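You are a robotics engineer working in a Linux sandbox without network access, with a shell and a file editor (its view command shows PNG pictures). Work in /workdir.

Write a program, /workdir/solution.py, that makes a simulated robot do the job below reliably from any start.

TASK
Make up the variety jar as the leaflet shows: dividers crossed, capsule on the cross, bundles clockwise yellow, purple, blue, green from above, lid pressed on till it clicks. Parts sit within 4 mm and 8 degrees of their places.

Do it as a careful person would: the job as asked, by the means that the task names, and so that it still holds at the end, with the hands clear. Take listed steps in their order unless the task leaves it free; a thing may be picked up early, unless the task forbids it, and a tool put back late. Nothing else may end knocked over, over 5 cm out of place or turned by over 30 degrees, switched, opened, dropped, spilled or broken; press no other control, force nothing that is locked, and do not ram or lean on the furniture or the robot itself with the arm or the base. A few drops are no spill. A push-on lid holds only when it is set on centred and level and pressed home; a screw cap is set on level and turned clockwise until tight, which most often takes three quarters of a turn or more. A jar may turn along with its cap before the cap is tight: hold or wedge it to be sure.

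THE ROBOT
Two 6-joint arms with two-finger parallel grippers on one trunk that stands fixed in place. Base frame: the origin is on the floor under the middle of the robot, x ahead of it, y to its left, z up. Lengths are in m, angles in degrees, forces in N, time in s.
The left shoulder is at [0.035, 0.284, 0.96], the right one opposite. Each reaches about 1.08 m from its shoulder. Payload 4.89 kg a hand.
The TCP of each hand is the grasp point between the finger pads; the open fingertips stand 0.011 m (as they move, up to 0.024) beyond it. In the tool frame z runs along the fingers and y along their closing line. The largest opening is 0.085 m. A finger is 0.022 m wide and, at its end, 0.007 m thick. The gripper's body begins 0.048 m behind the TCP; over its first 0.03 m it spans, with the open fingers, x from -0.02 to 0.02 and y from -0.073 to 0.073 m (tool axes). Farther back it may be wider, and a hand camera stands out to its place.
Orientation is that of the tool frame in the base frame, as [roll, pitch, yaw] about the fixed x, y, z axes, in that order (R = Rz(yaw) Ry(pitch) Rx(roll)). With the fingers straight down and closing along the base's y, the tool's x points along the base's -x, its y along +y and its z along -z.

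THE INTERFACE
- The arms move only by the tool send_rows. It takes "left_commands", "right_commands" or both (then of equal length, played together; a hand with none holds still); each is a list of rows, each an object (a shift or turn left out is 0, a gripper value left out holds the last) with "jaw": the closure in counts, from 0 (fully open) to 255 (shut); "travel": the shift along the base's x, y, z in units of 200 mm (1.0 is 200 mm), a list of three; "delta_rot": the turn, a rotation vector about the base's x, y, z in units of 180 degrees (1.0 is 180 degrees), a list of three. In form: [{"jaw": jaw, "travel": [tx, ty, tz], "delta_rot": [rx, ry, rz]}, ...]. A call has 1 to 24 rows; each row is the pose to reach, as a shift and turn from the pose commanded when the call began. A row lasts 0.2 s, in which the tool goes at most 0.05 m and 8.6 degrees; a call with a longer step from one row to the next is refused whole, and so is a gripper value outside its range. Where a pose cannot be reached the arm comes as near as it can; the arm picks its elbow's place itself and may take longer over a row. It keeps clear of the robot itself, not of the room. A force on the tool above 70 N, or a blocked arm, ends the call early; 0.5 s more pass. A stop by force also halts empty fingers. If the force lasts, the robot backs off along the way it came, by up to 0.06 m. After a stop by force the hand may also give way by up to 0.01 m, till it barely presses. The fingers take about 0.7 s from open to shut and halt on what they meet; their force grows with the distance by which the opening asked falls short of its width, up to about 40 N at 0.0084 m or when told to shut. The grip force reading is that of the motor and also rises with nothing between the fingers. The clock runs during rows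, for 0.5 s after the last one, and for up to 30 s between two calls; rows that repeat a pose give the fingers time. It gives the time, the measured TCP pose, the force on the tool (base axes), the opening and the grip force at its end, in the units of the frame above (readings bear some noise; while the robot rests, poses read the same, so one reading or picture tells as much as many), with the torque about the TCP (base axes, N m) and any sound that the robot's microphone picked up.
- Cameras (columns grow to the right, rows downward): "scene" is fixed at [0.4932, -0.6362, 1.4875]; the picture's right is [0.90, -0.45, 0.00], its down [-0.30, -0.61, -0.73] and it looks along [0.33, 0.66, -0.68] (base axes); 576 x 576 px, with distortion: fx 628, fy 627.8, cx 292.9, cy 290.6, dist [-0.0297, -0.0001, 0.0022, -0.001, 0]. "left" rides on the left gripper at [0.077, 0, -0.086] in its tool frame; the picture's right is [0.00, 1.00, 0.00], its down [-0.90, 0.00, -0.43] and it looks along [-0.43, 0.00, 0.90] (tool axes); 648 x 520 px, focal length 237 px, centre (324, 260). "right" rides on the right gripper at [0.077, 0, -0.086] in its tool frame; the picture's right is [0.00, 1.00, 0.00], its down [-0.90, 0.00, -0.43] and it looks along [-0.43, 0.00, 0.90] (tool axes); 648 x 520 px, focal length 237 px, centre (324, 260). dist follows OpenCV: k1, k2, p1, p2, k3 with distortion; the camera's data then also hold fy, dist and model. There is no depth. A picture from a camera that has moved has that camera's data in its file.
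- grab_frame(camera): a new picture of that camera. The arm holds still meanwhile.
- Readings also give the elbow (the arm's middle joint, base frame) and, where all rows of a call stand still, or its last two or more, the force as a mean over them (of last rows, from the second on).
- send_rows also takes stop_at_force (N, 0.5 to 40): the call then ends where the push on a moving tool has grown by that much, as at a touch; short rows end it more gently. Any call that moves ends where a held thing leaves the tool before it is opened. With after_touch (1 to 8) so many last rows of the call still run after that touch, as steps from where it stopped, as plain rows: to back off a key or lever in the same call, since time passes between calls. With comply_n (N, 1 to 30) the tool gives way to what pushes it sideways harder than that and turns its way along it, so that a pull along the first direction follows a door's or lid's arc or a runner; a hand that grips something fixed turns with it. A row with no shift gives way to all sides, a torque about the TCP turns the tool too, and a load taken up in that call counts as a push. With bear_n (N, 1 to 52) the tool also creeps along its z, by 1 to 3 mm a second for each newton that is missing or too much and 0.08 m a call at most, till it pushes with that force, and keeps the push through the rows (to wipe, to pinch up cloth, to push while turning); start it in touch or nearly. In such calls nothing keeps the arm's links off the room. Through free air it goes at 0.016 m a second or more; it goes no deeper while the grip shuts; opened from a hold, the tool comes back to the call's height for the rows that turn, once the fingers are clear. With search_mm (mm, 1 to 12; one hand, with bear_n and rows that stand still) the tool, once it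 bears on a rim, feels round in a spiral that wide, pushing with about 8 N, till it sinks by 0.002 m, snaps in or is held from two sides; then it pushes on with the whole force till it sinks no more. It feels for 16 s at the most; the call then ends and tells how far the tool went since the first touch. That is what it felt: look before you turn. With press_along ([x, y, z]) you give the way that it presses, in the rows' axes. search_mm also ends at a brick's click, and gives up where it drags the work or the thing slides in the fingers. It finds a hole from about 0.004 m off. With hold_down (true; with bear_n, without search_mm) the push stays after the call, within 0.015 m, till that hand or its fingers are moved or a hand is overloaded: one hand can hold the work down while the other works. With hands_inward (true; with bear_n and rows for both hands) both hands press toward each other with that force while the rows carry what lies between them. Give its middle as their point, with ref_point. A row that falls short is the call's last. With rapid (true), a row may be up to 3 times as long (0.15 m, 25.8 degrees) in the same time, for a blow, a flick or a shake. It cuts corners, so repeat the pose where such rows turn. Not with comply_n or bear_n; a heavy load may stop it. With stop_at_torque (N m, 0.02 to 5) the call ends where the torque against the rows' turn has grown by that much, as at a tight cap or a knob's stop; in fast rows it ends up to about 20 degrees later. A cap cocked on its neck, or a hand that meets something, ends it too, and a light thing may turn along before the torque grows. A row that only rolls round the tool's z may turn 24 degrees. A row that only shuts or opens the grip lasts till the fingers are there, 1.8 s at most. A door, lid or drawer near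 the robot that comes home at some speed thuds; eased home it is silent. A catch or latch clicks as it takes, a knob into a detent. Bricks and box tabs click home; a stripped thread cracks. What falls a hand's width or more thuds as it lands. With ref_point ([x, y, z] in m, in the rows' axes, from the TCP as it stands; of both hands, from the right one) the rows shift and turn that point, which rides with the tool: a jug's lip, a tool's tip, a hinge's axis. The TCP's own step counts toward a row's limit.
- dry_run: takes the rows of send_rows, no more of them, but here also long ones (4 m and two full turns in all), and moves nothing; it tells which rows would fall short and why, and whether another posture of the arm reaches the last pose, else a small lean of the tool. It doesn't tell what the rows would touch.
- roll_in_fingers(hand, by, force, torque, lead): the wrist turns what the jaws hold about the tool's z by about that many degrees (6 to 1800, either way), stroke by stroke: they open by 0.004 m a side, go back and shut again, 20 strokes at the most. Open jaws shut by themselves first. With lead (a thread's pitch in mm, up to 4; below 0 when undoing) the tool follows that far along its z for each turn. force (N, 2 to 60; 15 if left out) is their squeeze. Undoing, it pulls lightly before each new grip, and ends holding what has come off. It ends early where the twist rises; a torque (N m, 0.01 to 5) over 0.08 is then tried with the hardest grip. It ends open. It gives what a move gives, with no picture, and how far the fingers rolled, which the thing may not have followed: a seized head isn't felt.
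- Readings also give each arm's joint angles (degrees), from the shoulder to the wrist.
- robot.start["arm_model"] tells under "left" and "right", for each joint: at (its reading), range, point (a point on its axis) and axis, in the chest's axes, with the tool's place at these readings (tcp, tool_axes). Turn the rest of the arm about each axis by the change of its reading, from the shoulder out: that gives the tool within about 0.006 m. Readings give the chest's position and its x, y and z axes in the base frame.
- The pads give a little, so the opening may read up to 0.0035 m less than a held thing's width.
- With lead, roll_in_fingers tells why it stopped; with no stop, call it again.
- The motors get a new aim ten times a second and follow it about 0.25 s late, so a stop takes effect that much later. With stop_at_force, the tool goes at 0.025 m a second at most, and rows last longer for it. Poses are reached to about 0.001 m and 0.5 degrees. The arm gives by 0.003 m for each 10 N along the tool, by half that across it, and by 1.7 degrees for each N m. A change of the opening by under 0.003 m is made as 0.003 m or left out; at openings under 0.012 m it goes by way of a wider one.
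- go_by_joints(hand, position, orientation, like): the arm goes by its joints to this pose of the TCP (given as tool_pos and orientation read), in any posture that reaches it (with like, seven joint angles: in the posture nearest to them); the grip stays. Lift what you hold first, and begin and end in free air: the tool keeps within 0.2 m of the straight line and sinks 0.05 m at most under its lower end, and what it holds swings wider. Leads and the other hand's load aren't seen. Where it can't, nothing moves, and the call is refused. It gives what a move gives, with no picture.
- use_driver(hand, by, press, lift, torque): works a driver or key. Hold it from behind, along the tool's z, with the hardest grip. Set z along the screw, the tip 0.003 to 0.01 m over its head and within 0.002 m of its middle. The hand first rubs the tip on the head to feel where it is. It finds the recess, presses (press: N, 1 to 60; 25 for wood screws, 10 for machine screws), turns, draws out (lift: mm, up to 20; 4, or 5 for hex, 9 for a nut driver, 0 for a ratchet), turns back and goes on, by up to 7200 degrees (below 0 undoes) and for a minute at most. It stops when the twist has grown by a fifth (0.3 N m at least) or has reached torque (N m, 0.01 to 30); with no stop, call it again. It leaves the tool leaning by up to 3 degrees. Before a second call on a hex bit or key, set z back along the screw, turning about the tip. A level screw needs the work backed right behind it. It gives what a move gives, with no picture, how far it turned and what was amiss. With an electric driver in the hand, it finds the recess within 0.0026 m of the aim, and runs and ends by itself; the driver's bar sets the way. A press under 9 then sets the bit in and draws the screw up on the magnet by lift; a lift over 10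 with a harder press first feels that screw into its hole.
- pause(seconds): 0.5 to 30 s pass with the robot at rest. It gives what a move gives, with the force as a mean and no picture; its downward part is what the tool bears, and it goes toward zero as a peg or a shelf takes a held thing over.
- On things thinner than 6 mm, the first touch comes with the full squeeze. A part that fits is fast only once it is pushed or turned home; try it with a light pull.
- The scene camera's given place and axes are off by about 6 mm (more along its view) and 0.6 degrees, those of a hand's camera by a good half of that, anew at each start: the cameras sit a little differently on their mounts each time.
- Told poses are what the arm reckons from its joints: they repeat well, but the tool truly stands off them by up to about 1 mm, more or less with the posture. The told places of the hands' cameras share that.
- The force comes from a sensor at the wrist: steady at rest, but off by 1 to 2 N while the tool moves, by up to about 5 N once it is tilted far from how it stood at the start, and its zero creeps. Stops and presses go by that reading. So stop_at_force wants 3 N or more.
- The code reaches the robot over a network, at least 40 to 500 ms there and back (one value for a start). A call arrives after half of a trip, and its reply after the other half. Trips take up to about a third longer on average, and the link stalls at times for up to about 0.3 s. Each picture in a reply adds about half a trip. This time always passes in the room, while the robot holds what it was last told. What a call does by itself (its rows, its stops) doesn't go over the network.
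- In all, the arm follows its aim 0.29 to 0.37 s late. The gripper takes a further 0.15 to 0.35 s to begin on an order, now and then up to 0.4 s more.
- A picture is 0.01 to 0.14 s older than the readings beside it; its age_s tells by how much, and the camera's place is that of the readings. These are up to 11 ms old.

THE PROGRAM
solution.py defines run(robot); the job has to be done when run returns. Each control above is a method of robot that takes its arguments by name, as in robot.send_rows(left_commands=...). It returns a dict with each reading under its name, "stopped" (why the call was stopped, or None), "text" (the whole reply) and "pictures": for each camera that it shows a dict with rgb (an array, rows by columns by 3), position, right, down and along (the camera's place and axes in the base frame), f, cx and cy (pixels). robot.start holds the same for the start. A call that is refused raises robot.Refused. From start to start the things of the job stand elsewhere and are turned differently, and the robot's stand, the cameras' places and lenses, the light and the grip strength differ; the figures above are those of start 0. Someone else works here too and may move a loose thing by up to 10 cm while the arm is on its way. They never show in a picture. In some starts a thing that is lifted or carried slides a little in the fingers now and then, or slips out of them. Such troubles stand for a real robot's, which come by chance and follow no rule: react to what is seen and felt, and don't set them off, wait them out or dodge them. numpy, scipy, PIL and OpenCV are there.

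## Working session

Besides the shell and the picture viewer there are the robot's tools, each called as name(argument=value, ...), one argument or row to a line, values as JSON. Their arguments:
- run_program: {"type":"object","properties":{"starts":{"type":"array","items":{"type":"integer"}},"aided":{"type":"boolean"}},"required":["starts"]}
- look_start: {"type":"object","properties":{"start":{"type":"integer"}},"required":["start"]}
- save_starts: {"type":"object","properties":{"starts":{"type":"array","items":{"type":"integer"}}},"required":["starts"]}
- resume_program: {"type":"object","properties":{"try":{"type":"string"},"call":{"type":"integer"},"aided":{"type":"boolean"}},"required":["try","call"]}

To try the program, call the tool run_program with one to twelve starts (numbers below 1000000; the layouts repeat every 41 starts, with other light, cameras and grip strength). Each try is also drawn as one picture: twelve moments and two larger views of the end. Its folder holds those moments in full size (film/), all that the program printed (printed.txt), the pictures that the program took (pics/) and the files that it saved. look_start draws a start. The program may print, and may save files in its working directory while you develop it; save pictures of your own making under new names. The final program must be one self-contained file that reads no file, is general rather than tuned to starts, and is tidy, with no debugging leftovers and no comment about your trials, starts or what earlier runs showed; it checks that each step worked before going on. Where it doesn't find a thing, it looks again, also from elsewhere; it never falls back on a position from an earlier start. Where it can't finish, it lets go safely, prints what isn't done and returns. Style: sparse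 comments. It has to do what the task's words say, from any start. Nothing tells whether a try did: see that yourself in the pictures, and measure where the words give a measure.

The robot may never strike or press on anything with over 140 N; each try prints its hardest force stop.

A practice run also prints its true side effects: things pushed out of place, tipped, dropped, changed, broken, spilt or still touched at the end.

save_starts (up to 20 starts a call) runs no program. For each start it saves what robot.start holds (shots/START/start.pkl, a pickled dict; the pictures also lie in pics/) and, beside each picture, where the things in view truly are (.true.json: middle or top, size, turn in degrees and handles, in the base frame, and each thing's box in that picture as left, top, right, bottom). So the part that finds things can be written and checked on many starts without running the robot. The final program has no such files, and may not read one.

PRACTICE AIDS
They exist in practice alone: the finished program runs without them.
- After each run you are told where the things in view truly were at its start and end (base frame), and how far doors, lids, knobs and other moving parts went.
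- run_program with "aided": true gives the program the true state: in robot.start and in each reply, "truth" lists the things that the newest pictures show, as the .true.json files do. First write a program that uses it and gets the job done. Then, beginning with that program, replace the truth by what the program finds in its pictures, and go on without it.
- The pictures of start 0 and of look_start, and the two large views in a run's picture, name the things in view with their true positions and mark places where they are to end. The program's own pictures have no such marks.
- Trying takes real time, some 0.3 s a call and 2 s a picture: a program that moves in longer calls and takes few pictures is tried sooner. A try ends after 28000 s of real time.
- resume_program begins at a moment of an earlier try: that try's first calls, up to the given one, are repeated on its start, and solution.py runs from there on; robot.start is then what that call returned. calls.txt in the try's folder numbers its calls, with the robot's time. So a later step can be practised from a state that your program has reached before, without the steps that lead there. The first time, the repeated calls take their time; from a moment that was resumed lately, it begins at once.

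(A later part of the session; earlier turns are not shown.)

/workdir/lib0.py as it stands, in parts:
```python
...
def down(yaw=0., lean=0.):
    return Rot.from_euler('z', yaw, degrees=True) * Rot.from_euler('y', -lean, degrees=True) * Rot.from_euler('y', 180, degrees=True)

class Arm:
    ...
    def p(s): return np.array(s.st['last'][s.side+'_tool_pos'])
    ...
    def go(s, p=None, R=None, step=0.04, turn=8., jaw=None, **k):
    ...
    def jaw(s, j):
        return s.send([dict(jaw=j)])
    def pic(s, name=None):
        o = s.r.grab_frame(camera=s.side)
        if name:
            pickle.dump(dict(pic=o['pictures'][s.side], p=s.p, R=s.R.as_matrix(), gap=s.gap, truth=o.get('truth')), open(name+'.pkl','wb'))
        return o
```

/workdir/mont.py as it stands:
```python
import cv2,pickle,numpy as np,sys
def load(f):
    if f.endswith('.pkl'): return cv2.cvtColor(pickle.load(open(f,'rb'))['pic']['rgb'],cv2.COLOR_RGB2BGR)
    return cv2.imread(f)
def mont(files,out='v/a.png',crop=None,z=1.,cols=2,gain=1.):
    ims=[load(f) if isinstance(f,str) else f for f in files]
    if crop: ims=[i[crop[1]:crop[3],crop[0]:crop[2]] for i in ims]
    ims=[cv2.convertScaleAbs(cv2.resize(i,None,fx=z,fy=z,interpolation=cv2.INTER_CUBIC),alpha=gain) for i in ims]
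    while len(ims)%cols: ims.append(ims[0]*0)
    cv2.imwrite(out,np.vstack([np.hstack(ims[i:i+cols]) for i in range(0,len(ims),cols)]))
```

View /workdir/v/a.png

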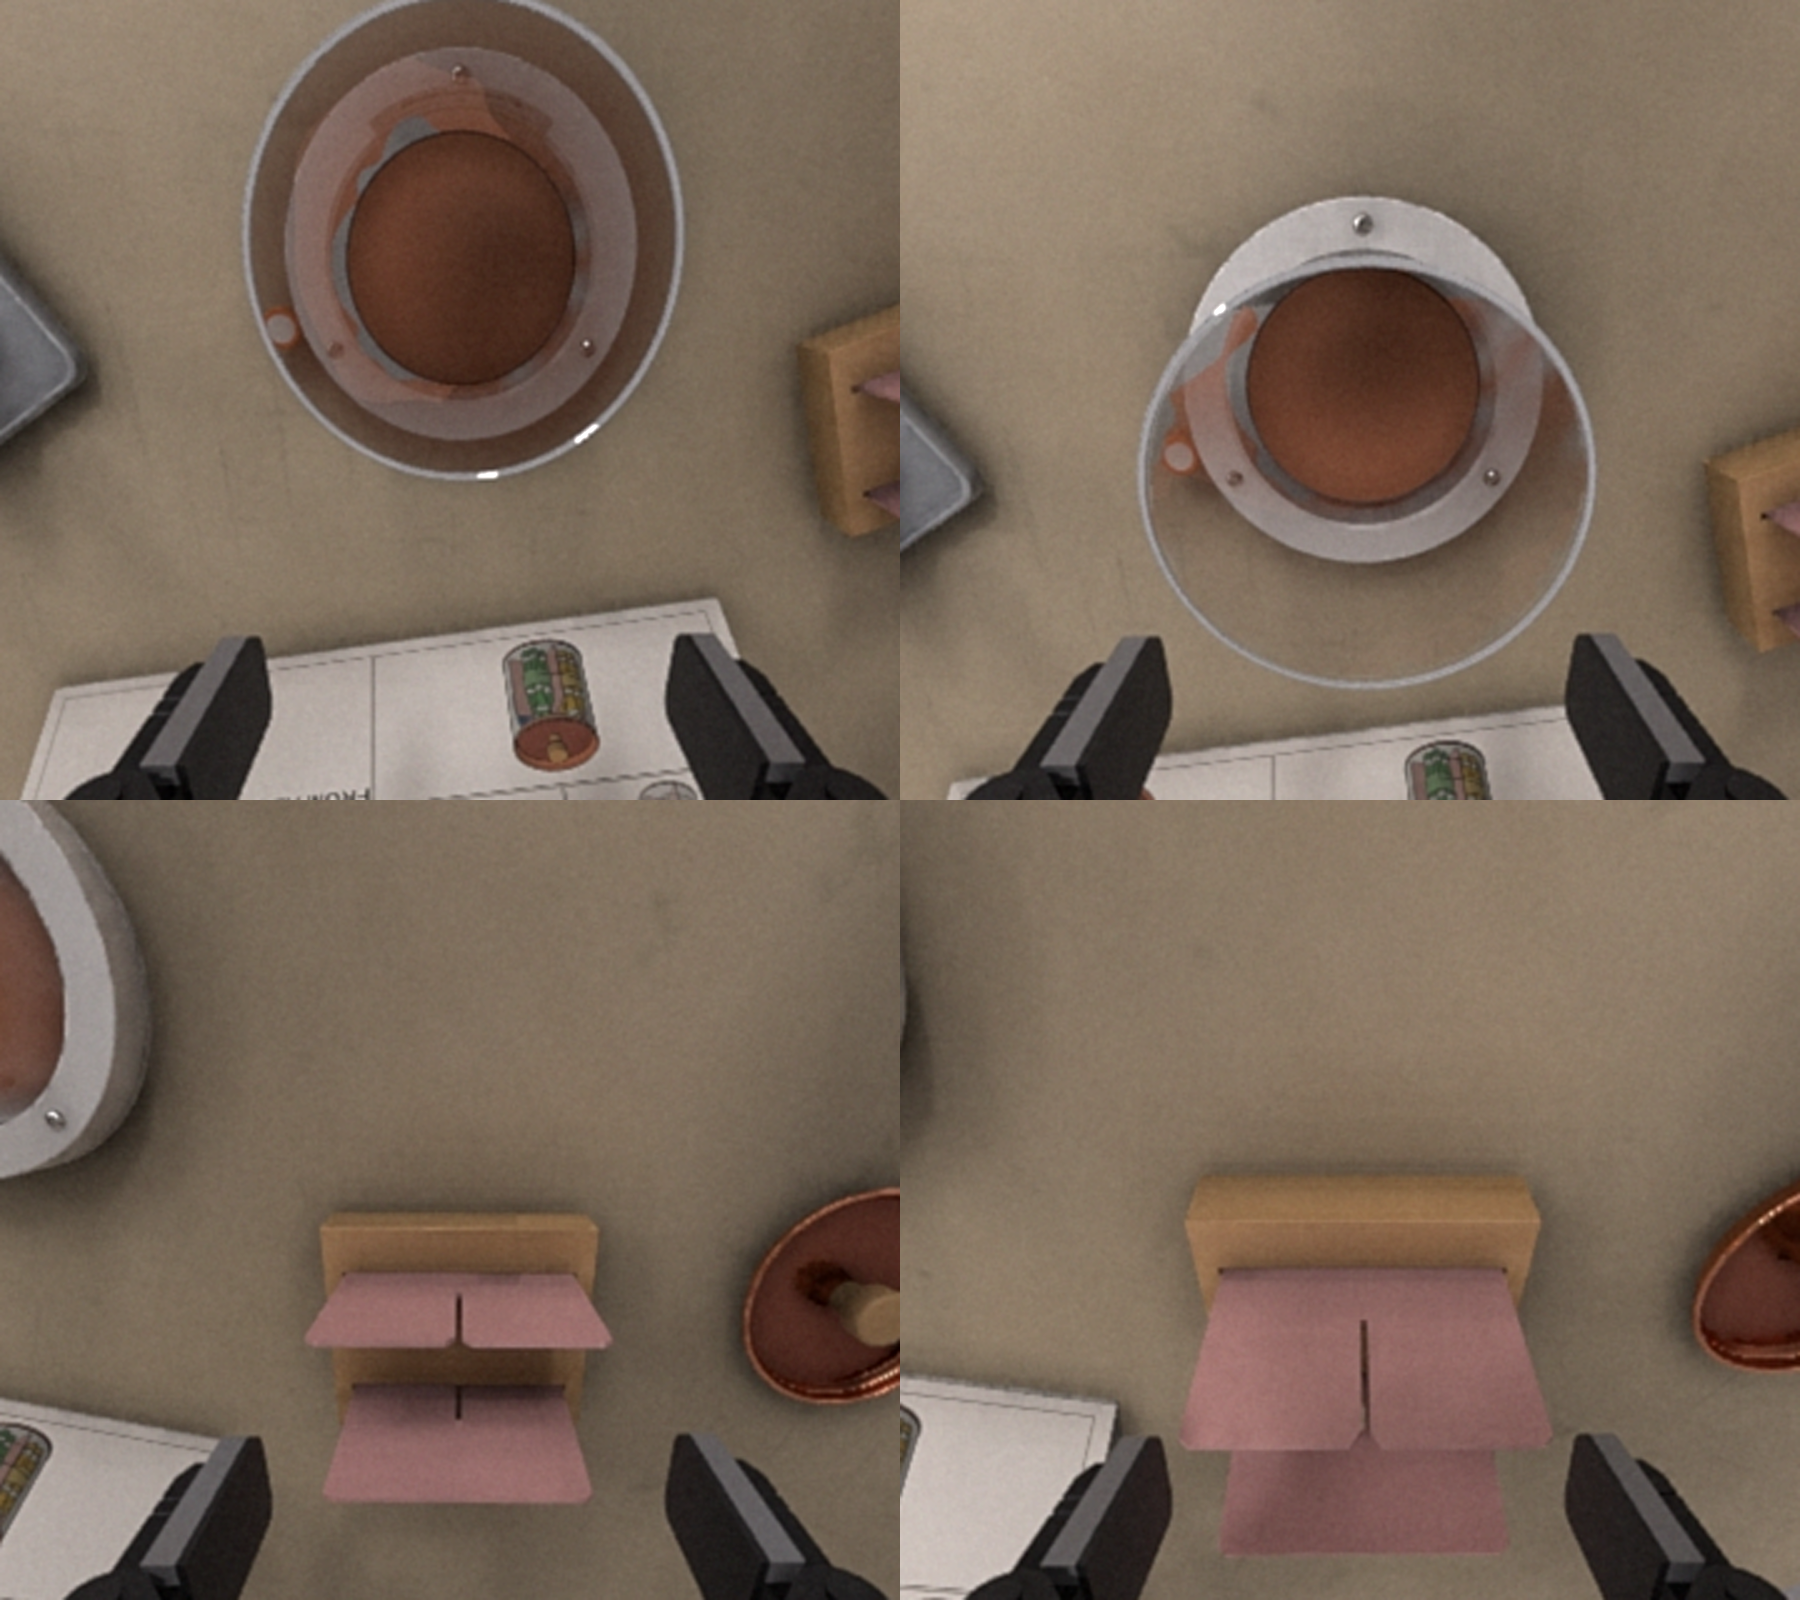

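View /workdir/v/b.png

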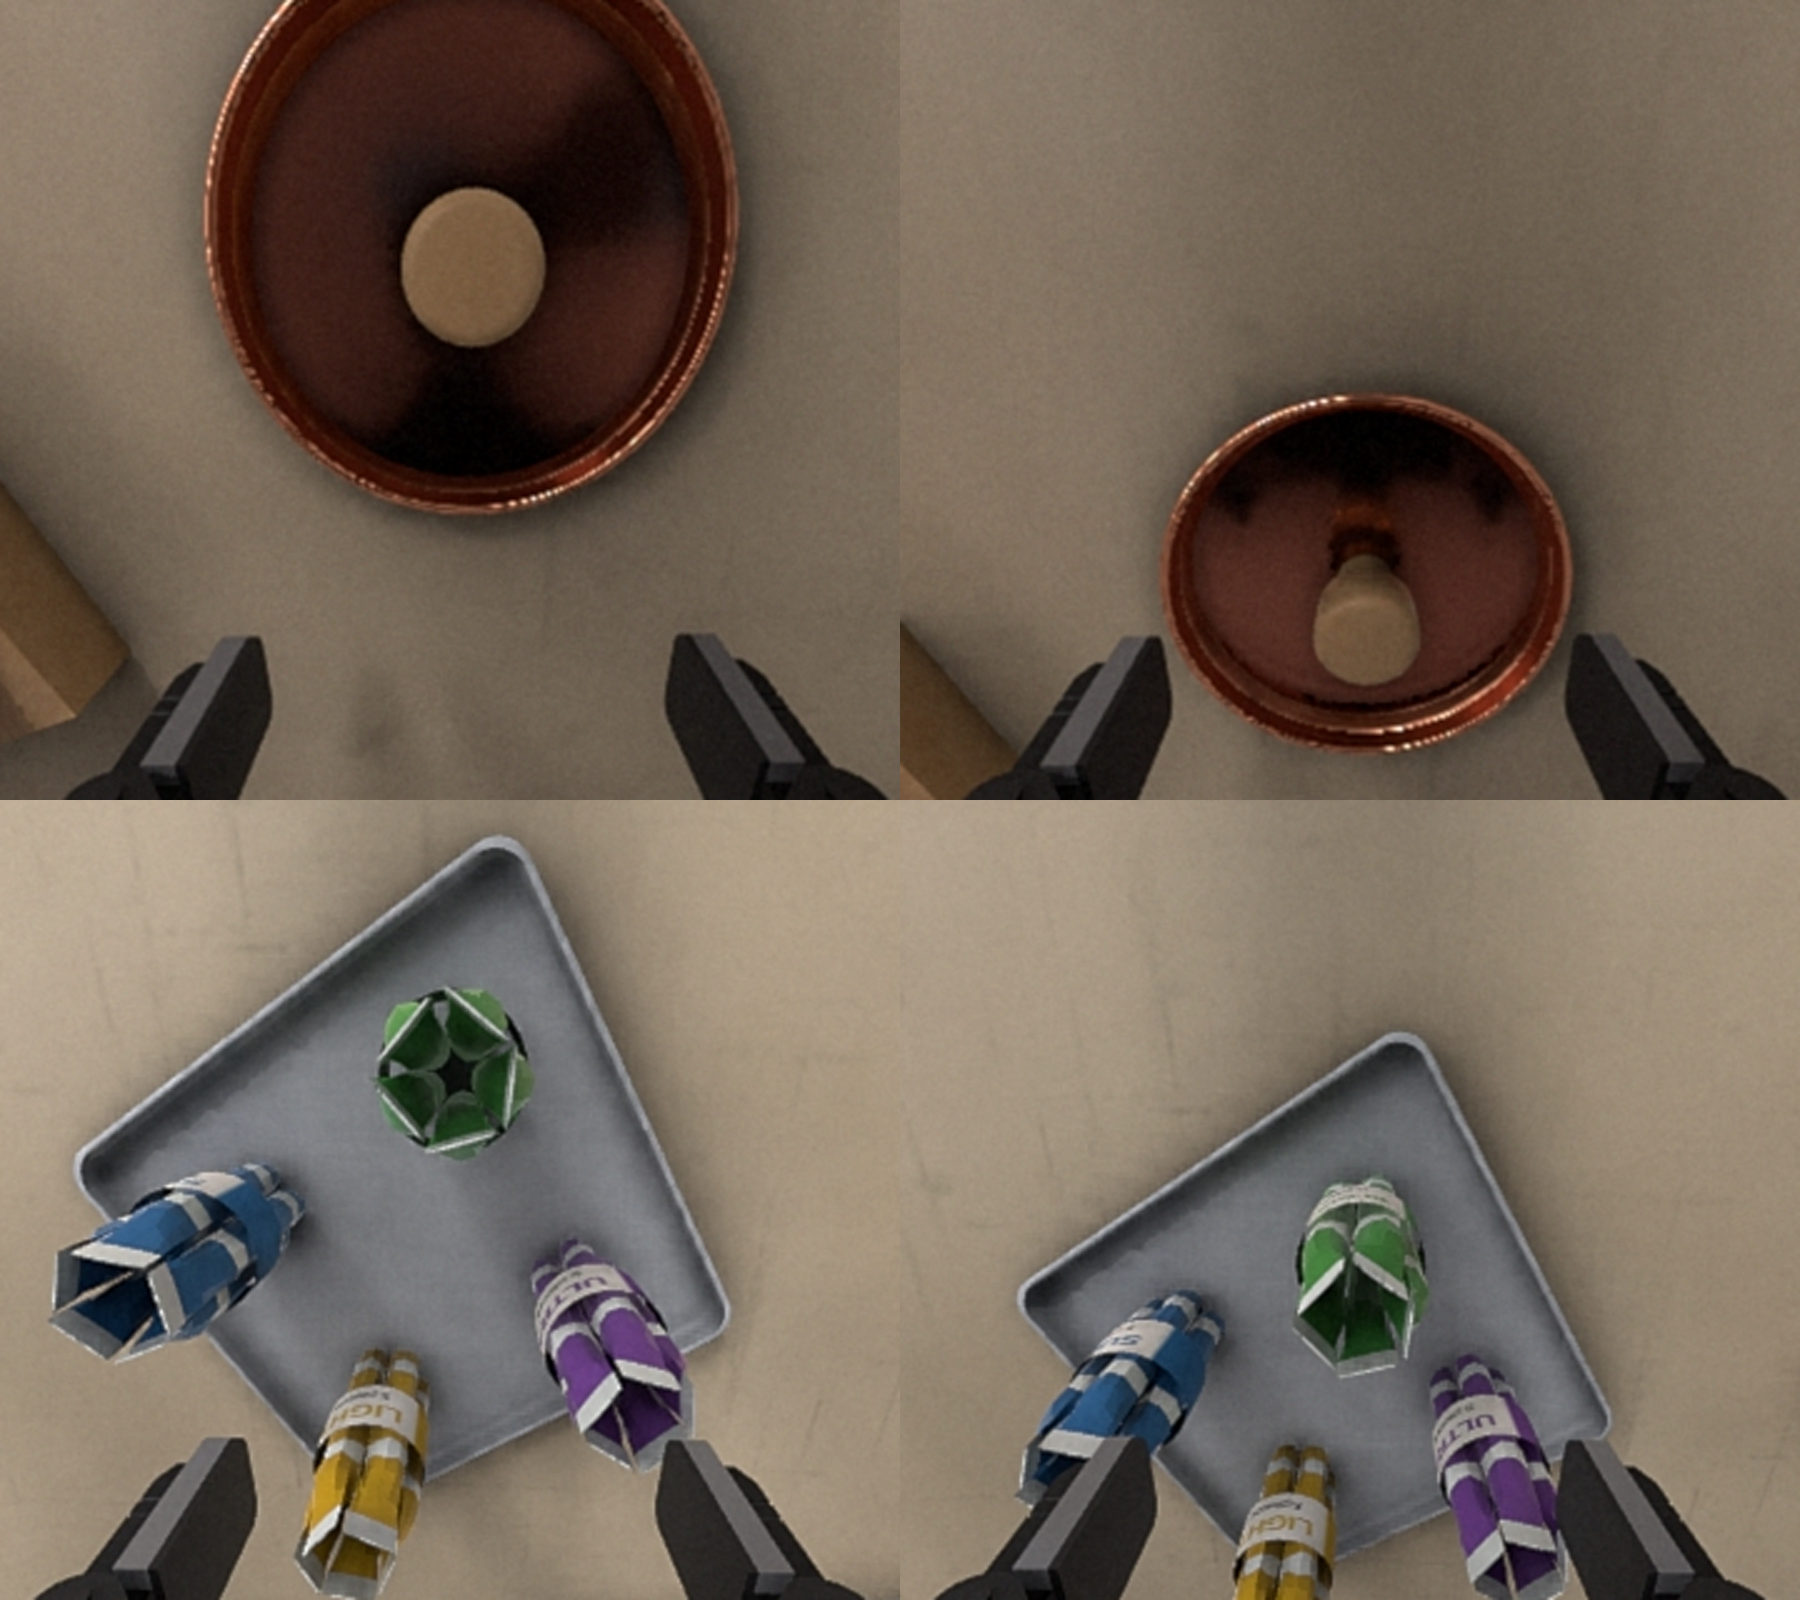

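```bash
cd /workdir; cat >> lib0.py <<'E'

def truth(robot, name=None):
    T = robot.grab_frame(camera='scene')['truth']
    return [t for t in T if name is None or name in t['name']]
def show(robot, name):
    for t in truth(robot, name): print('   T', t['name'], t['centre'], t['yaw'], t['tilt'], t['foot_top_z'])
def count(gap): return int(round(np.clip(255*(1-gap/0.0852),0,255)))
def rep(A, tag, o=None):
    l=A.st['last']
    print(tag, l['stopped'], A.p, np.round(A.R.as_euler('xyz',degrees=True),1), 'F', A.F, 'M', l[A.side+'_moment'], 'gap', A.gap, l[A.side+'_grasp_force'], [x for x in l['text'].split('\n') if ':' not in x or 'sound' in x or 'hear' in x])
E
cat lib0.py > solution.py; cat >> solution.py <<'E'

def run(robot):
    st = dict(last=robot.start)
    L, R = Arm(robot,'left',st), Arm(robot,'right',st)
    T = robot.start['truth']
    for j in [0,30,60,90,120,150,180,200,210,220,230,240,255]:
        L.jaw(j); rep(L, j)
        if j in (0,120,180,255): L.pic(f'jaw{j}')
    L.jaw(0)
    d1, d2 = sorted([t for t in T if 'slotted' in t['name']], key=lambda t:t['tilt'])
    J = np.array([0.775,0.03,0])
    R.go([0.74,-0.16,1.0], down(60,20))
    c = np.array(d1['centre']); yaw = d1['yaw']
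    L.go([c[0],c[1],0.92], down(yaw), jaw=170)
    L.go([c[0],c[1],0.92], down(yaw))
    L.pic('a0')
    L.go([c[0],c[1],0.85], stop_at_force=6); rep(L,'down')
    L.jaw(255); rep(L,'grip'); L.pic('a1'); show(robot,'slotted')
    L.go([c[0],c[1],0.9], step=0.015); rep(L,'lift'); show(robot,'slotted')
    L.go([c[0],c[1],1.01]); L.pic('a2')
    L.go([J[0],J[1],1.01], down(-90)); L.go([J[0],J[1],1.0], down(-90)); rep(L,'over'); L.pic('a3'); R.pic('b3'); show(robot,'slotted')
    L.go([J[0],J[1],0.84], down(-90), stop_at_force=4); rep(L,'in'); show(robot,'slotted'); L.pic('a4'); R.pic('b4')
    L.jaw(200); rep(L,'open'); show(robot,'slotted')
    L.go([J[0],J[1],0.95], step=0.015); show(robot,'slotted'); L.pic('a5'); R.pic('b5')
    robot.pause(seconds=2); show(robot,'slotted')
    L.go([J[0]+0.077,J[1],0.95], down(0), jaw=0); L.pic('a6')
    show(robot,'')
E
```

```text
(no output)
```

run_program(
  starts=[0],
  aided=true,
)

```text
start 0: the program ran to its end; ended at 57 s after 50 calls; force stops 0; side effects: none; picture: runs/004_start0/film.png
truly, at the start (base frame, m): slotted divider middle [0.807, 0.26, 0.798], turned -68.0 degrees; slotted divider middle [0.862, 0.282, 0.798], turned -68.0 degrees; drying capsule middle [0.799, -0.052, 0.752], turned 126.0 degrees; small bundle middle [0.85, -0.297, 0.799], turned -73.0 degrees; small bundle middle [0.726, -0.267, 0.799], turned -61.0 degrees; small bundle middle [0.773, -0.344, 0.799], turned -49.0 degrees; small bundle middle [0.803, -0.22, 0.799], turned -37.0 degrees; knobbed copper lid middle [0.754, 0.448, 0.757], turned 8.0 degrees; variety jar middle [0.775, 0.03, 0.817], turned -90.0 degrees; bundle tray middle [0.788, -0.282, 0.748], turned -58.0 degrees
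truly, at the end (base frame, m): slotted divider middle [0.767, 0.03, 0.8], turned -90.0 degrees; slotted divider middle [0.861, 0.282, 0.798], turned -68.0 degrees; drying capsule middle [0.799, -0.052, 0.752], turned 126.0 degrees; small bundle middle [0.85, -0.297, 0.799], turned -73.0 degrees; small bundle middle [0.726, -0.267, 0.799], turned -61.0 degrees; small bundle middle [0.773, -0.344, 0.799], turned -49.0 degrees; small bundle middle [0.803, -0.22, 0.799], turned -37.0 degrees; variety jar middle [0.775, 0.03, 0.817], turned -90.0 degrees; leaflet middle [1.082, -0.01, 0.873], turned -81.0 degrees; bundle tray middle [0.788, -0.282, 0.748], turned -58.0 degrees; divider stand middle [0.833, 0.271, 0.755], turned -68.0 degrees
] F [ 0.1  0.  -0.1] M [0.01, 0.02, -0.01] gap 0.0041 0.1 []
255 None [0.5249 0.1965 1.0981] [180.   0. 180.] F [ 0.1  0.  -0.1] M [0.0, 0.01, 0.0] gap 0.0 32.4 []
down None [0.807  0.2596 0.8497] [-179.8    0.2  112.1] F [-0.3 -0.2  0.4] M [0.04, -0.08, 0.01] gap 0.0281 0.1 []
grip None [0.8069 0.2596 0.8496] [-179.9    0.2  112. ] F [0.5 0.5 0.5] M [0.0, -0.08, -0.02] gap 0.002 34.3 []
   T slotted divider [0.807, 0.26, 0.798] -68.0 0 [0.748, 0.849]
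   T slotted divider [0.862, 0.282, 0.798] -68.0 177 [0.748, 0.849]
lift None [0.8066 0.2599 0.9   ] [-179.8    0.2  112.1] F [ 0.1 -0.2 -0.6] M [0.03, 0.02, 0.0] gap 0.002 33.9 []
   T slotted divider [0.806, 0.26, 0.849] -68.0 0 [0.798, 0.899]
   T slotted divider [0.861, 0.282, 0.798] -68.0 177 [0.748, 0.849]
over None [0.7754 0.0302 1.0005] [-1.798e+02 -1.000e-01  8.970e+01] F [ 0.  -0.2  0.6] M [0.01, -0.02, 0.02] gap 0.002 33.1 []
   T slotted divider [0.775, 0.031, 0.949] -90.0 0 [0.899, 1.0]
   T slotted divider [0.861, 0.282, 0.798] -68.0 177 [0.748, 0.849]
in stopped in row 5 (left hand): the force on the tool changed by as much as was asked; the commanded pose now lies on the row's line, as far along as the tool got [0.7751 0.0298 0.8517] [1.798e+02 1.000e-01 9.020e+01] F [-0.4 -0.3  1. ] M [0.02, -0.03, 0.02] gap 0.002 33.4 []
   T slotted divider [0.775, 0.03, 0.8] -90.0 0 [0.75, 0.851]
   T slotted divider [0.861, 0.282, 0.798] -68.0 177 [0.748, 0.849]
open None [0.7751 0.0298 0.8517] [1.798e+02 1.000e-01 9.020e+01] F [-0.1 -0.1  0.4] M [0.0, -0.01, 0.02] gap 0.018 0.1 []
   T slotted divider [0.771, 0.03, 0.8] -90.0 5 [0.75, 0.85]
   T slotted divider [0.767, 0.03, 0.8] -90.0 8 [0.75, 0.85]
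   T slotted divider [0.767, 0.03, 0.8] -90.0 8 [0.75, 0.85]
   T slotted divider [0.861, 0.282, 0.798] -68.0 177 [0.748, 0.849]
   T slotted divider [0.767, 0.03, 0.8] -90.0 8 [0.75, 0.85]
   T slotted divider [0.861, 0.282, 0.798] -68.0 177 [0.748, 0.849]
   T drying capsule [0.799, -0.052, 0.752] 126.0 0 [0.74, 0.764]
   T small bundle [0.85, -0.297, 0.799] -73.0 0 [0.744, 0.854]
   T small bundle [0.726, -0.267, 0.799] -61.0 0 [0.744, 0.854]
   T small bundle [0.773, -0.344, 0.799] -49.0 0 [0.744, 0.854]
   T small bundle [0.803, -0.22, 0.799] -37.0 0 [0.744, 0.854]
   T variety jar [0.775, 0.03, 0.817] -90.0 0 [0.746, 0.888]
   T leaflet [1.082, -0.01, 0.873] -81.0 0 [0.74, 1.005]
   T bundle tray [0.788, -0.282, 0.748] -58.0 0 [0.74, 0.756]
   T divider stand [0.833, 0.271, 0.755] -68.0 0 [0.74, 0.77]
```

```bash
cd /workdir; d=$(ls -d runs/* | tail -1); cat $d/printed.txt; python3 -c "
from mont import *
d='$d/'
mont([d+f'{i}.pkl' for i in ['a1','a3','b3','a4','b4','a6']],'v/a.png',None,1,3,gain=1.3)
"
```

```text
0 None [0.5249 0.1965 1.0981] [180.   0. 180.] F [ 0.1  0.2 -0.3] M [-0.03, 0.01, 0.0] gap 0.0852 0.1 []
30 None [0.5249 0.1965 1.0981] [180.   0. 180.] F [-0.3  0.2 -0.5] M [-0.03, -0.03, 0.02] gap 0.0751 0.1 []
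60 None [0.5249 0.1965 1.0981] [180.   0. 180.] F [ 0.  -0.1 -0.3] M [0.02, 0.0, 0.0] gap 0.0653 0.0 []
90 None [0.5249 0.1965 1.0981] [180.   0. 180.] F [ 0.1 -0.4  0.2] M [0.06, 0.02, 0.0] gap 0.0553 0.1 []
120 None [0.5249 0.1965 1.0981] [180.   0. 180.] F [-0.2  0.  -0.1] M [0.0, -0.03, 0.0] gap 0.0452 0.0 []
150 None [0.5249 0.1965 1.0981] [180.   0. 180.] F [-0.3 -0.1  0.1] M [0.01, -0.04, 0.0] gap 0.0352 0.0 []
180 None [0.5249 0.1965 1.0981] [180.   0. 180.] F [-0.2  0.1 -0.1] M [-0.01, -0.03, 0.0] gap 0.0252 0.0 []
200 None [0.5249 0.1965 1.0981] [180.   0. 180.] F [-0.2 -0.2 -0.1] M [0.03, -0.03, 0.0] gap 0.0184 0.0 []
210 None [0.5249 0.1965 1.0981] [180.   0. 180.] F [-0.3 -0.3  0. ] M [0.05, -0.04, 0.0] gap 0.0151 0.0 []
220 None [0.5249 0.1965 1.0981] [180.   0. 180.] F [-0.1 -0.1 -0.1] M [0.01, -0.01, 0.0] gap 0.0112 0.0 []
230 None [0.5249 0.1965 1.0981] [180.   0. 180.] F [-0.1  0.   0. ] M [0.01, -0.02, 0.0] gap 0.0088 0.0 []
240 None [0.5249 0.1965 1.0981] [180.   0. 180.] F [ 0.1  0.  -0.1] M [0.01, 0.02, -0.01] gap 0.0041 0.1 []
255 None [0.5249 0.1965 1.0981] [180.   0. 180.] F [ 0.1  0.  -0.1] M [0.0, 0.01, 0.0] gap 0.0 32.4 []
down None [0.807  0.2596 0.8497] [-179.8    0.2  112.1] F [-0.3 -0.2  0.4] M [0.04, -0.08, 0.01] gap 0.0281 0.1 []
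grip None [0.8069 0.2596 0.8496] [-179.9    0.2  112. ] F [0.5 0.5 0.5] M [0.0, -0.08, -0.02] gap 0.002 34.3 []
   T slotted divider [0.807, 0.26, 0.798] -68.0 0 [0.748, 0.849]
   T slotted divider [0.862, 0.282, 0.798] -68.0 177 [0.748, 0.849]
lift None [0.8066 0.2599 0.9   ] [-179.8    0.2  112.1] F [ 0.1 -0.2 -0.6] M [0.03, 0.02, 0.0] gap 0.002 33.9 []
   T slotted divider [0.806, 0.26, 0.849] -68.0 0 [0.798, 0.899]
   T slotted divider [0.861, 0.282, 0.798] -68.0 177 [0.748, 0.849]
over None [0.7754 0.0302 1.0005] [-1.798e+02 -1.000e-01  8.970e+01] F [ 0.  -0.2  0.6] M [0.01, -0.02, 0.02] gap 0.002 33.1 []
   T slotted divider [0.775, 0.031, 0.949] -90.0 0 [0.899, 1.0]
   T slotted divider [0.861, 0.282, 0.798] -68.0 177 [0.748, 0.849]
in stopped in row 5 (left hand): the force on the tool changed by as much as was asked; the commanded pose now lies on the row's line, as far along as the tool got [0.7751 0.0298 0.8517] [1.798e+02 1.000e-01 9.020e+01] F [-0.4 -0.3  1. ] M [0.02, -0.03, 0.02] gap 0.002 33.4 []
   T slotted divider [0.775, 0.03, 0.8] -90.0 0 [0.75, 0.851]
   T slotted divider [0.861, 0.282, 0.798] -68.0 177 [0.748, 0.849]
open None [0.7751 0.0298 0.8517] [1.798e+02 1.000e-01 9.020e+01] F [-0.1 -0.1  0.4] M [0.0, -0.01, 0.02] gap 0.018 0.1 []
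   T slotted divider [0.771, 0.03, 0.8] -90.0 5 [0.75, 0.85]
   T slotted divider [0.767, 0.03, 0.8] -90.0 8 [0.75, 0.85]
   T slotted divider [0.767, 0.03, 0.8] -90.0 8 [0.75, 0.85]
   T slotted divider [0.861, 0.282, 0.798] -68.0 177 [0.748, 0.849]
   T slotted divider [0.767, 0.03, 0.8] -90.0 8 [0.75, 0.85]
   T slotted divider [0.861, 0.282, 0.798] -68.0 177 [0.748, 0.849]
   T drying capsule [0.799, -0.052, 0.752] 126.0 0 [0.74, 0.764]
   T small bundle [0.85, -0.297, 0.799] -73.0 0 [0.744, 0.854]
   T small bundle [0.726, -0.267, 0.799] -61.0 0 [0.744, 0.854]
   T small bundle [0.773, -0.344, 0.799] -49.0 0 [0.744, 0.854]
   T small bundle [0.803, -0.22, 0.799] -37.0 0 [0.744, 0.854]
   T variety jar [0.775, 0.03, 0.817] -90.0 0 [0.746, 0.888]
   T leaflet [1.082, -0.01, 0.873] -81.0 0 [0.74, 1.005]
   T bundle tray [0.788, -0.282, 0.748] -58.0 0 [0.74, 0.756]
   T divider stand [0.833, 0.271, 0.755] -68.0 0 [0.74, 0.77]
```

View /workdir/v/a.png

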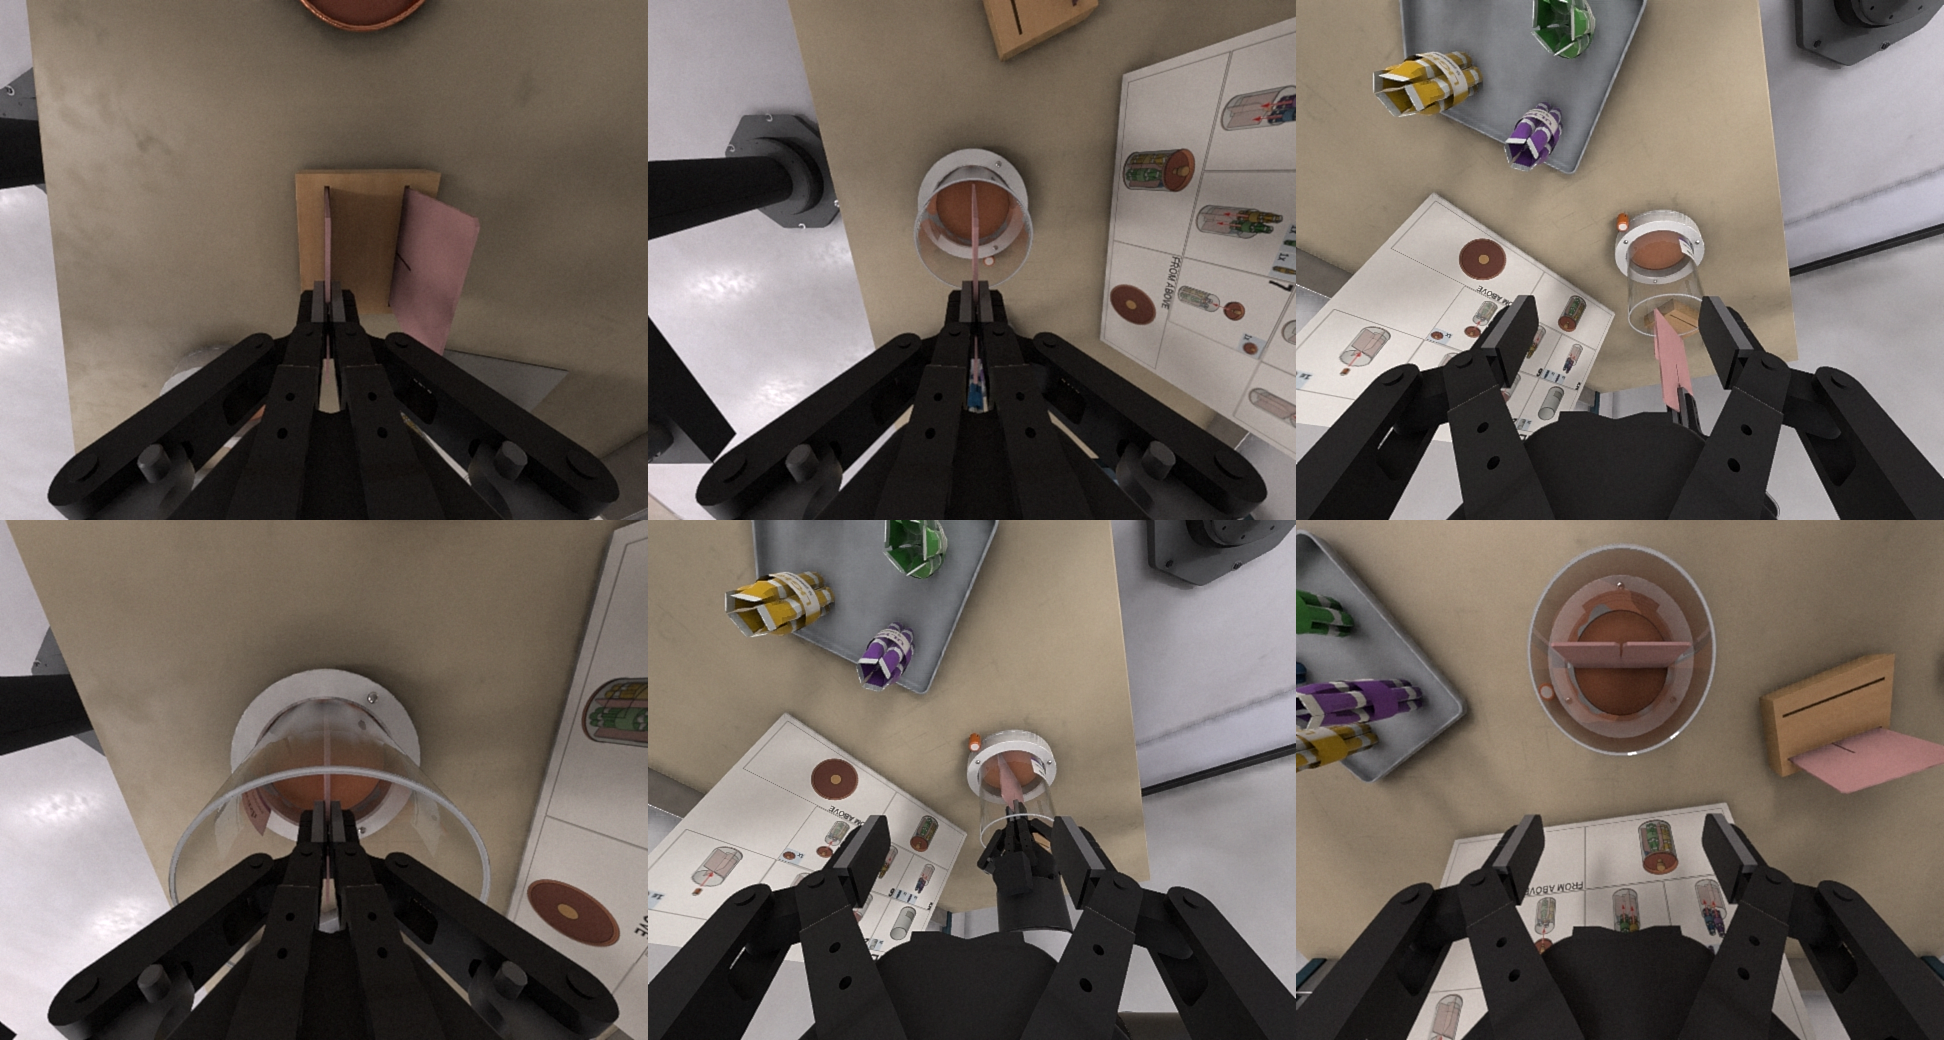

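```bash
cd /workdir; cat lib0.py > solution.py; cat >> solution.py <<'E'

def run(robot):
    st = dict(last=robot.start)
    L, R = Arm(robot,'left',st), Arm(robot,'right',st)
    T = robot.start['truth']
    d1, d2 = sorted([t for t in T if 'slotted' in t['name']], key=lambda t:t['tilt'])
    J = np.array([0.775,0.03,0])
    c = np.array(d1['centre']); yaw = d1['yaw']
    L.go([c[0],c[1],0.92], down(yaw), jaw=170)
    L.go([c[0],c[1],0.85], down(yaw))
    L.jaw(255)
    L.go([c[0],c[1],0.9], step=0.015)
    L.go([c[0],c[1],1.01])
    L.go([J[0],J[1],1.01], down(-90)); L.go([J[0],J[1],1.0], down(-90))
    L.go([J[0],J[1],0.86], down(-90)); 
    def sh():
        t=[t for t in truth(robot,'slotted') if abs(t['centre'][1]-J[1])<0.05]
        print('    ', [(x['centre'],x['yaw'],x['tilt']) for x in t], L.gap)
    for name,dz,dy in [('plain',0.0002,0),('plain',0.001,0),('side+',0,0.0022),('side-',0,-0.0022),('wall+',0,1),('wall-',0,-1)]:
        print(name)
        L.go([J[0],J[1],0.857], down(-90))
        if abs(dy)==1:
            L.go([J[0],J[1]+dy*0.008,0.855], down(-90), stop_at_force=3); rep(L,'wall'); dy=L.p[1]-J[1]
        L.go([J[0],J[1]+dy,0.84], down(-90), stop_at_force=3); rep(L,'in'); sh()
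        if dz: L.go(L.p+[0,0,dz]); rep(L,'up')
        for j in (243,225,170):
            L.jaw(j); sh()
        robot.pause(seconds=10); sh()
        L.jaw(255); sh()
        L.go([J[0],J[1],0.857], down(-90)); sh()
E
```

```text
(no output)
```

run_program(
  starts=[0],
  aided=true,
)

```text
start 0: the program ran to its end; ended at 140 s after 102 calls; force stops 0; side effects: gj card0 is still touched; picture: runs/005_start0/film.png
truly, at the start (base frame, m): slotted divider middle [0.807, 0.26, 0.798], turned -68.0 degrees; slotted divider middle [0.862, 0.282, 0.798], turned -68.0 degrees; drying capsule middle [0.799, -0.052, 0.752], turned 126.0 degrees; small bundle middle [0.85, -0.297, 0.799], turned -73.0 degrees; small bundle middle [0.726, -0.267, 0.799], turned -61.0 degrees; small bundle middle [0.773, -0.344, 0.799], turned -49.0 degrees; small bundle middle [0.803, -0.22, 0.799], turned -37.0 degrees; knobbed copper lid middle [0.754, 0.448, 0.757], turned 8.0 degrees; variety jar middle [0.775, 0.03, 0.817], turned -90.0 degrees; bundle tray middle [0.788, -0.282, 0.748], turned -58.0 degrees
truly, at the end (base frame, m): slotted divider middle [0.775, 0.03, 0.8], turned -90.0 degrees; slotted divider middle [0.862, 0.282, 0.798], turned -68.0 degrees; drying capsule middle [0.799, -0.052, 0.752], turned 126.0 degrees; small bundle middle [0.85, -0.297, 0.799], turned -73.0 degrees; small bundle middle [0.726, -0.267, 0.799], turned -61.0 degrees; small bundle middle [0.773, -0.344, 0.799], turned -49.0 degrees; small bundle middle [0.803, -0.22, 0.799], turned -37.0 degrees; knobbed copper lid middle [0.754, 0.448, 0.757], turned 8.0 degrees; variety jar middle [0.776, 0.029, 0.817], turned -90.0 degrees; divider stand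 middle [0.834, 0.271, 0.755], turned -68.0 degrees; leaflet middle [1.082, -0.01, 0.873], turned -81.0 degrees; bundle tray middle [0.788, -0.282, 0.748], turned -58.0 degrees
-90.0, 3)] 0.01
     [([0.781, 0.03, 0.8], -90.0, 8)] 0.0281
     [([0.781, 0.03, 0.8], -90.0, 8)] 0.0281
     [([0.775, 0.03, 0.8], -90.0, 0)] 0.002
     [([0.775, 0.03, 0.8], -90.0, 1)] 0.002
side-
in stopped in row 1 (left hand): the force on the tool changed by as much as was asked; the commanded pose now lies on the row's line, as far along as the tool got [0.7752 0.0296 0.8586] [ 1.798e+02 -1.000e-01  9.000e+01] F [-0.5 -0.2  2.2] M [-0.03, 0.06, -0.01] gap 0.002 34.3 []
     [([0.775, 0.03, 0.8], -90.0, 0)] 0.002
     [([0.775, 0.03, 0.8], -90.0, 0)] 0.002
     [([0.772, 0.03, 0.8], -90.0, 2)] 0.01
     [([0.768, 0.03, 0.8], -90.0, 8)] 0.0281
     [([0.768, 0.03, 0.8], -90.0, 8)] 0.0281
     [([0.775, 0.03, 0.8], -90.0, 0)] 0.002
     [([0.775, 0.03, 0.8], -90.0, 0)] 0.002
wall+
wall stopped in row 1 (left hand): the force on the tool changed by as much as was asked; the commanded pose now lies on the row's line, as far along as the tool got [0.7753 0.0305 0.8587] [179.9   0.   90. ] F [-0.2  0.2  0.6] M [0.0, -0.01, 0.01] gap 0.002 33.9 []
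in stopped in row 1 (left hand): the force on the tool changed by as much as was asked; the commanded pose now lies on the row's line, as far along as the tool got [0.7753 0.0303 0.8587] [179.8   0.   90. ] F [-0.1  0.4  0.7] M [-0.04, -0.02, 0.01] gap 0.002 33.8 []
     [([0.776, 0.031, 0.8], -90.0, 0)] 0.002
     [([0.776, 0.031, 0.8], -90.0, 0)] 0.002
     [([0.774, 0.031, 0.8], -90.0, 2)] 0.01
     [([0.771, 0.031, 0.8], -90.0, 6)] 0.0281
     [([0.771, 0.031, 0.8], -90.0, 6)] 0.0281
     [([0.776, 0.031, 0.8], -90.0, 0)] 0.002
     [([0.776, 0.03, 0.8], -90.0, 0)] 0.002
wall-
wall stopped in row 1 (left hand): the force on the tool changed by as much as was asked; the commanded pose now lies on the row's line, as far along as the tool got [0.7755 0.0296 0.8587] [-179.9    0.    90. ] F [-0.4 -0.7  0.8] M [0.01, -0.1, 0.02] gap 0.002 33.7 []
in stopped in row 1 (left hand): the force on the tool changed by as much as was asked; the commanded pose now lies on the row's line, as far along as the tool got [0.7755 0.0297 0.8587] [-179.9    0.    90. ] F [-0.3 -0.3  1.5] M [0.01, -0.07, 0.01] gap 0.002 33.1 []
     [([0.776, 0.03, 0.8], -90.0, 0)] 0.002
     [([0.776, 0.03, 0.8], -90.0, 0)] 0.002
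     [([0.775, 0.03, 0.8], -90.0, 0)] 0.01
     [([0.775, 0.03, 0.8], -90.0, 0)] 0.0281
     [([0.775, 0.03, 0.8], -90.0, 0)] 0.0281
     [([0.776, 0.03, 0.8], -90.0, 0)] 0.002
     [([0.775, 0.03, 0.8], -90.0, 0)] 0.002
```

```bash
cd /workdir; d=$(ls -d runs/* | tail -1); cut -c1-150 $d/printed.txt
```

```text
plain
in stopped in row 1 (left hand): the force on the tool changed by as much as was asked; the commanded pose now lies on the row's line, as far along as
     [([0.775, 0.031, 0.8], -90.0, 0)] 0.002
up None [0.7755 0.0304 0.8577] [-1.796e+02 -1.000e-01  9.000e+01] F [ 0.1 -0.4  1. ] M [0.07, 0.01, 0.01] gap 0.002 34.0 []
     [([0.775, 0.031, 0.8], -90.0, 0)] 0.002
     [([0.777, 0.031, 0.8], -90.0, 3)] 0.01
     [([0.781, 0.031, 0.8], -90.0, 8)] 0.0281
     [([0.781, 0.031, 0.8], -90.0, 8)] 0.0281
     [([0.775, 0.031, 0.8], -90.0, 1)] 0.002
     [([0.775, 0.03, 0.8], -90.0, 0)] 0.002
plain
in stopped in row 1 (left hand): the force on the tool changed by as much as was asked; the commanded pose now lies on the row's line, as far along as
     [([0.775, 0.03, 0.8], -90.0, 0)] 0.002
up None [0.7751 0.0299 0.8585] [1.799e+02 1.000e-01 9.000e+01] F [0.3 0.  0. ] M [0.0, 0.02, 0.01] gap 0.002 33.6 []
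     [([0.775, 0.03, 0.801], -90.0, 0)] 0.002
     [([0.777, 0.03, 0.8], -90.0, 2)] 0.01
     [([0.782, 0.03, 0.8], -90.0, 8)] 0.0281
     [([0.782, 0.03, 0.8], -90.0, 8)] 0.0281
     [([0.775, 0.03, 0.8], -90.0, 0)] 0.002
     [([0.775, 0.03, 0.8], -90.0, 0)] 0.002
side+
in stopped in row 1 (left hand): the force on the tool changed by as much as was asked; the commanded pose now lies on the row's line, as far along as
     [([0.775, 0.03, 0.8], -90.0, 0)] 0.002
     [([0.775, 0.03, 0.8], -90.0, 0)] 0.002
     [([0.777, 0.03, 0.8], -90.0, 3)] 0.01
     [([0.781, 0.03, 0.8], -90.0, 8)] 0.0281
     [([0.781, 0.03, 0.8], -90.0, 8)] 0.0281
     [([0.775, 0.03, 0.8], -90.0, 0)] 0.002
     [([0.775, 0.03, 0.8], -90.0, 1)] 0.002
side-
in stopped in row 1 (left hand): the force on the tool changed by as much as was asked; the commanded pose now lies on the row's line, as far along as
     [([0.775, 0.03, 0.8], -90.0, 0)] 0.002
     [([0.775, 0.03, 0.8], -90.0, 0)] 0.002
     [([0.772, 0.03, 0.8], -90.0, 2)] 0.01
     [([0.768, 0.03, 0.8], -90.0, 8)] 0.0281
     [([0.768, 0.03, 0.8], -90.0, 8)] 0.0281
     [([0.775, 0.03, 0.8], -90.0, 0)] 0.002
     [([0.775, 0.03, 0.8], -90.0, 0)] 0.002
wall+
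wall stopped in row 1 (left hand): the force on the tool changed by as much as was asked; the commanded pose now lies on the row's line, as far along 
in stopped in row 1 (left hand): the force on the tool changed by as much as was asked; the commanded pose now lies on the row's line, as far along as
     [([0.776, 0.031, 0.8], -90.0, 0)] 0.002
     [([0.776, 0.031, 0.8], -90.0, 0)] 0.002
     [([0.774, 0.031, 0.8], -90.0, 2)] 0.01
     [([0.771, 0.031, 0.8], -90.0, 6)] 0.0281
     [([0.771, 0.031, 0.8], -90.0, 6)] 0.0281
     [([0.776, 0.031, 0.8], -90.0, 0)] 0.002
     [([0.776, 0.03, 0.8], -90.0, 0)] 0.002
wall-
wall stopped in row 1 (left hand): the force on the tool changed by as much as was asked; the commanded pose now lies on the row's line, as far along 
in stopped in row 1 (left hand): the force on the tool changed by as much as was asked; the commanded pose now lies on the row's line, as far along as
     [([0.776, 0.03, 0.8], -90.0, 0)] 0.002
     [([0.776, 0.03, 0.8], -90.0, 0)] 0.002
     [([0.775, 0.03, 0.8], -90.0, 0)] 0.01
     [([0.775, 0.03, 0.8], -90.0, 0)] 0.0281
     [([0.775, 0.03, 0.8], -90.0, 0)] 0.0281
     [([0.776, 0.03, 0.8], -90.0, 0)] 0.002
     [([0.775, 0.03, 0.8], -90.0, 0)] 0.002
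```

```bash
cd /workdir; cat lib0.py > solution.py; cat >> solution.py <<'E'

def run(robot):
    st = dict(last=robot.start)
    L, R = Arm(robot,'left',st), Arm(robot,'right',st)
    T = robot.start['truth']
    d1, d2 = sorted([t for t in T if 'slotted' in t['name']], key=lambda t:t['tilt'])
    J = np.array([0.775,0.03,0])
    c = np.array(d1['centre']); yaw = d1['yaw']
    L.go([c[0],c[1],0.92], down(yaw), jaw=170)
    L.go([c[0],c[1],0.85], down(yaw))
    L.jaw(255)
    L.go([c[0],c[1],0.9], step=0.015)
    L.go([c[0],c[1],1.01])
    L.go([J[0],J[1],1.01], down(-90)); L.go([J[0],J[1],1.0], down(-90))
    L.go([J[0],J[1],0.86], down(-90)); 
    def sh():
        T=truth(robot)
        t=[t for t in T if abs(t['centre'][1]-J[1])<0.02 and abs(t['centre'][0]-J[0])<0.03]
        print('    ', [(x['centre'],x['yaw'],x['tilt']) for x in t], L.gap, L.p, L.F)
    for name,dy in [('plain',0),('side+',0.002),('side-',-0.002),('side+',0.003),('side-',-0.003),('wall+',0.004),('wall-',-0.004),('wall+',0.005),('wall-',-0.005),('wall+',0.006),('wall-',-0.006)]:
        print(name,dy)
        L.go([J[0],J[1],0.857], down(-90))
        L.go([J[0],J[1]+dy,0.854], down(-90), stop_at_force=5); sh()
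        L.go(L.p+[0,0,-0.01], stop_at_force=3); sh()
        L.jaw(225); L.jaw(170)
        robot.pause(seconds=8); sh()
        L.go([J[0],J[1]+dy*0.5,0.852], down(-90));
        L.jaw(255); 
E
```

```text
(no output)
```

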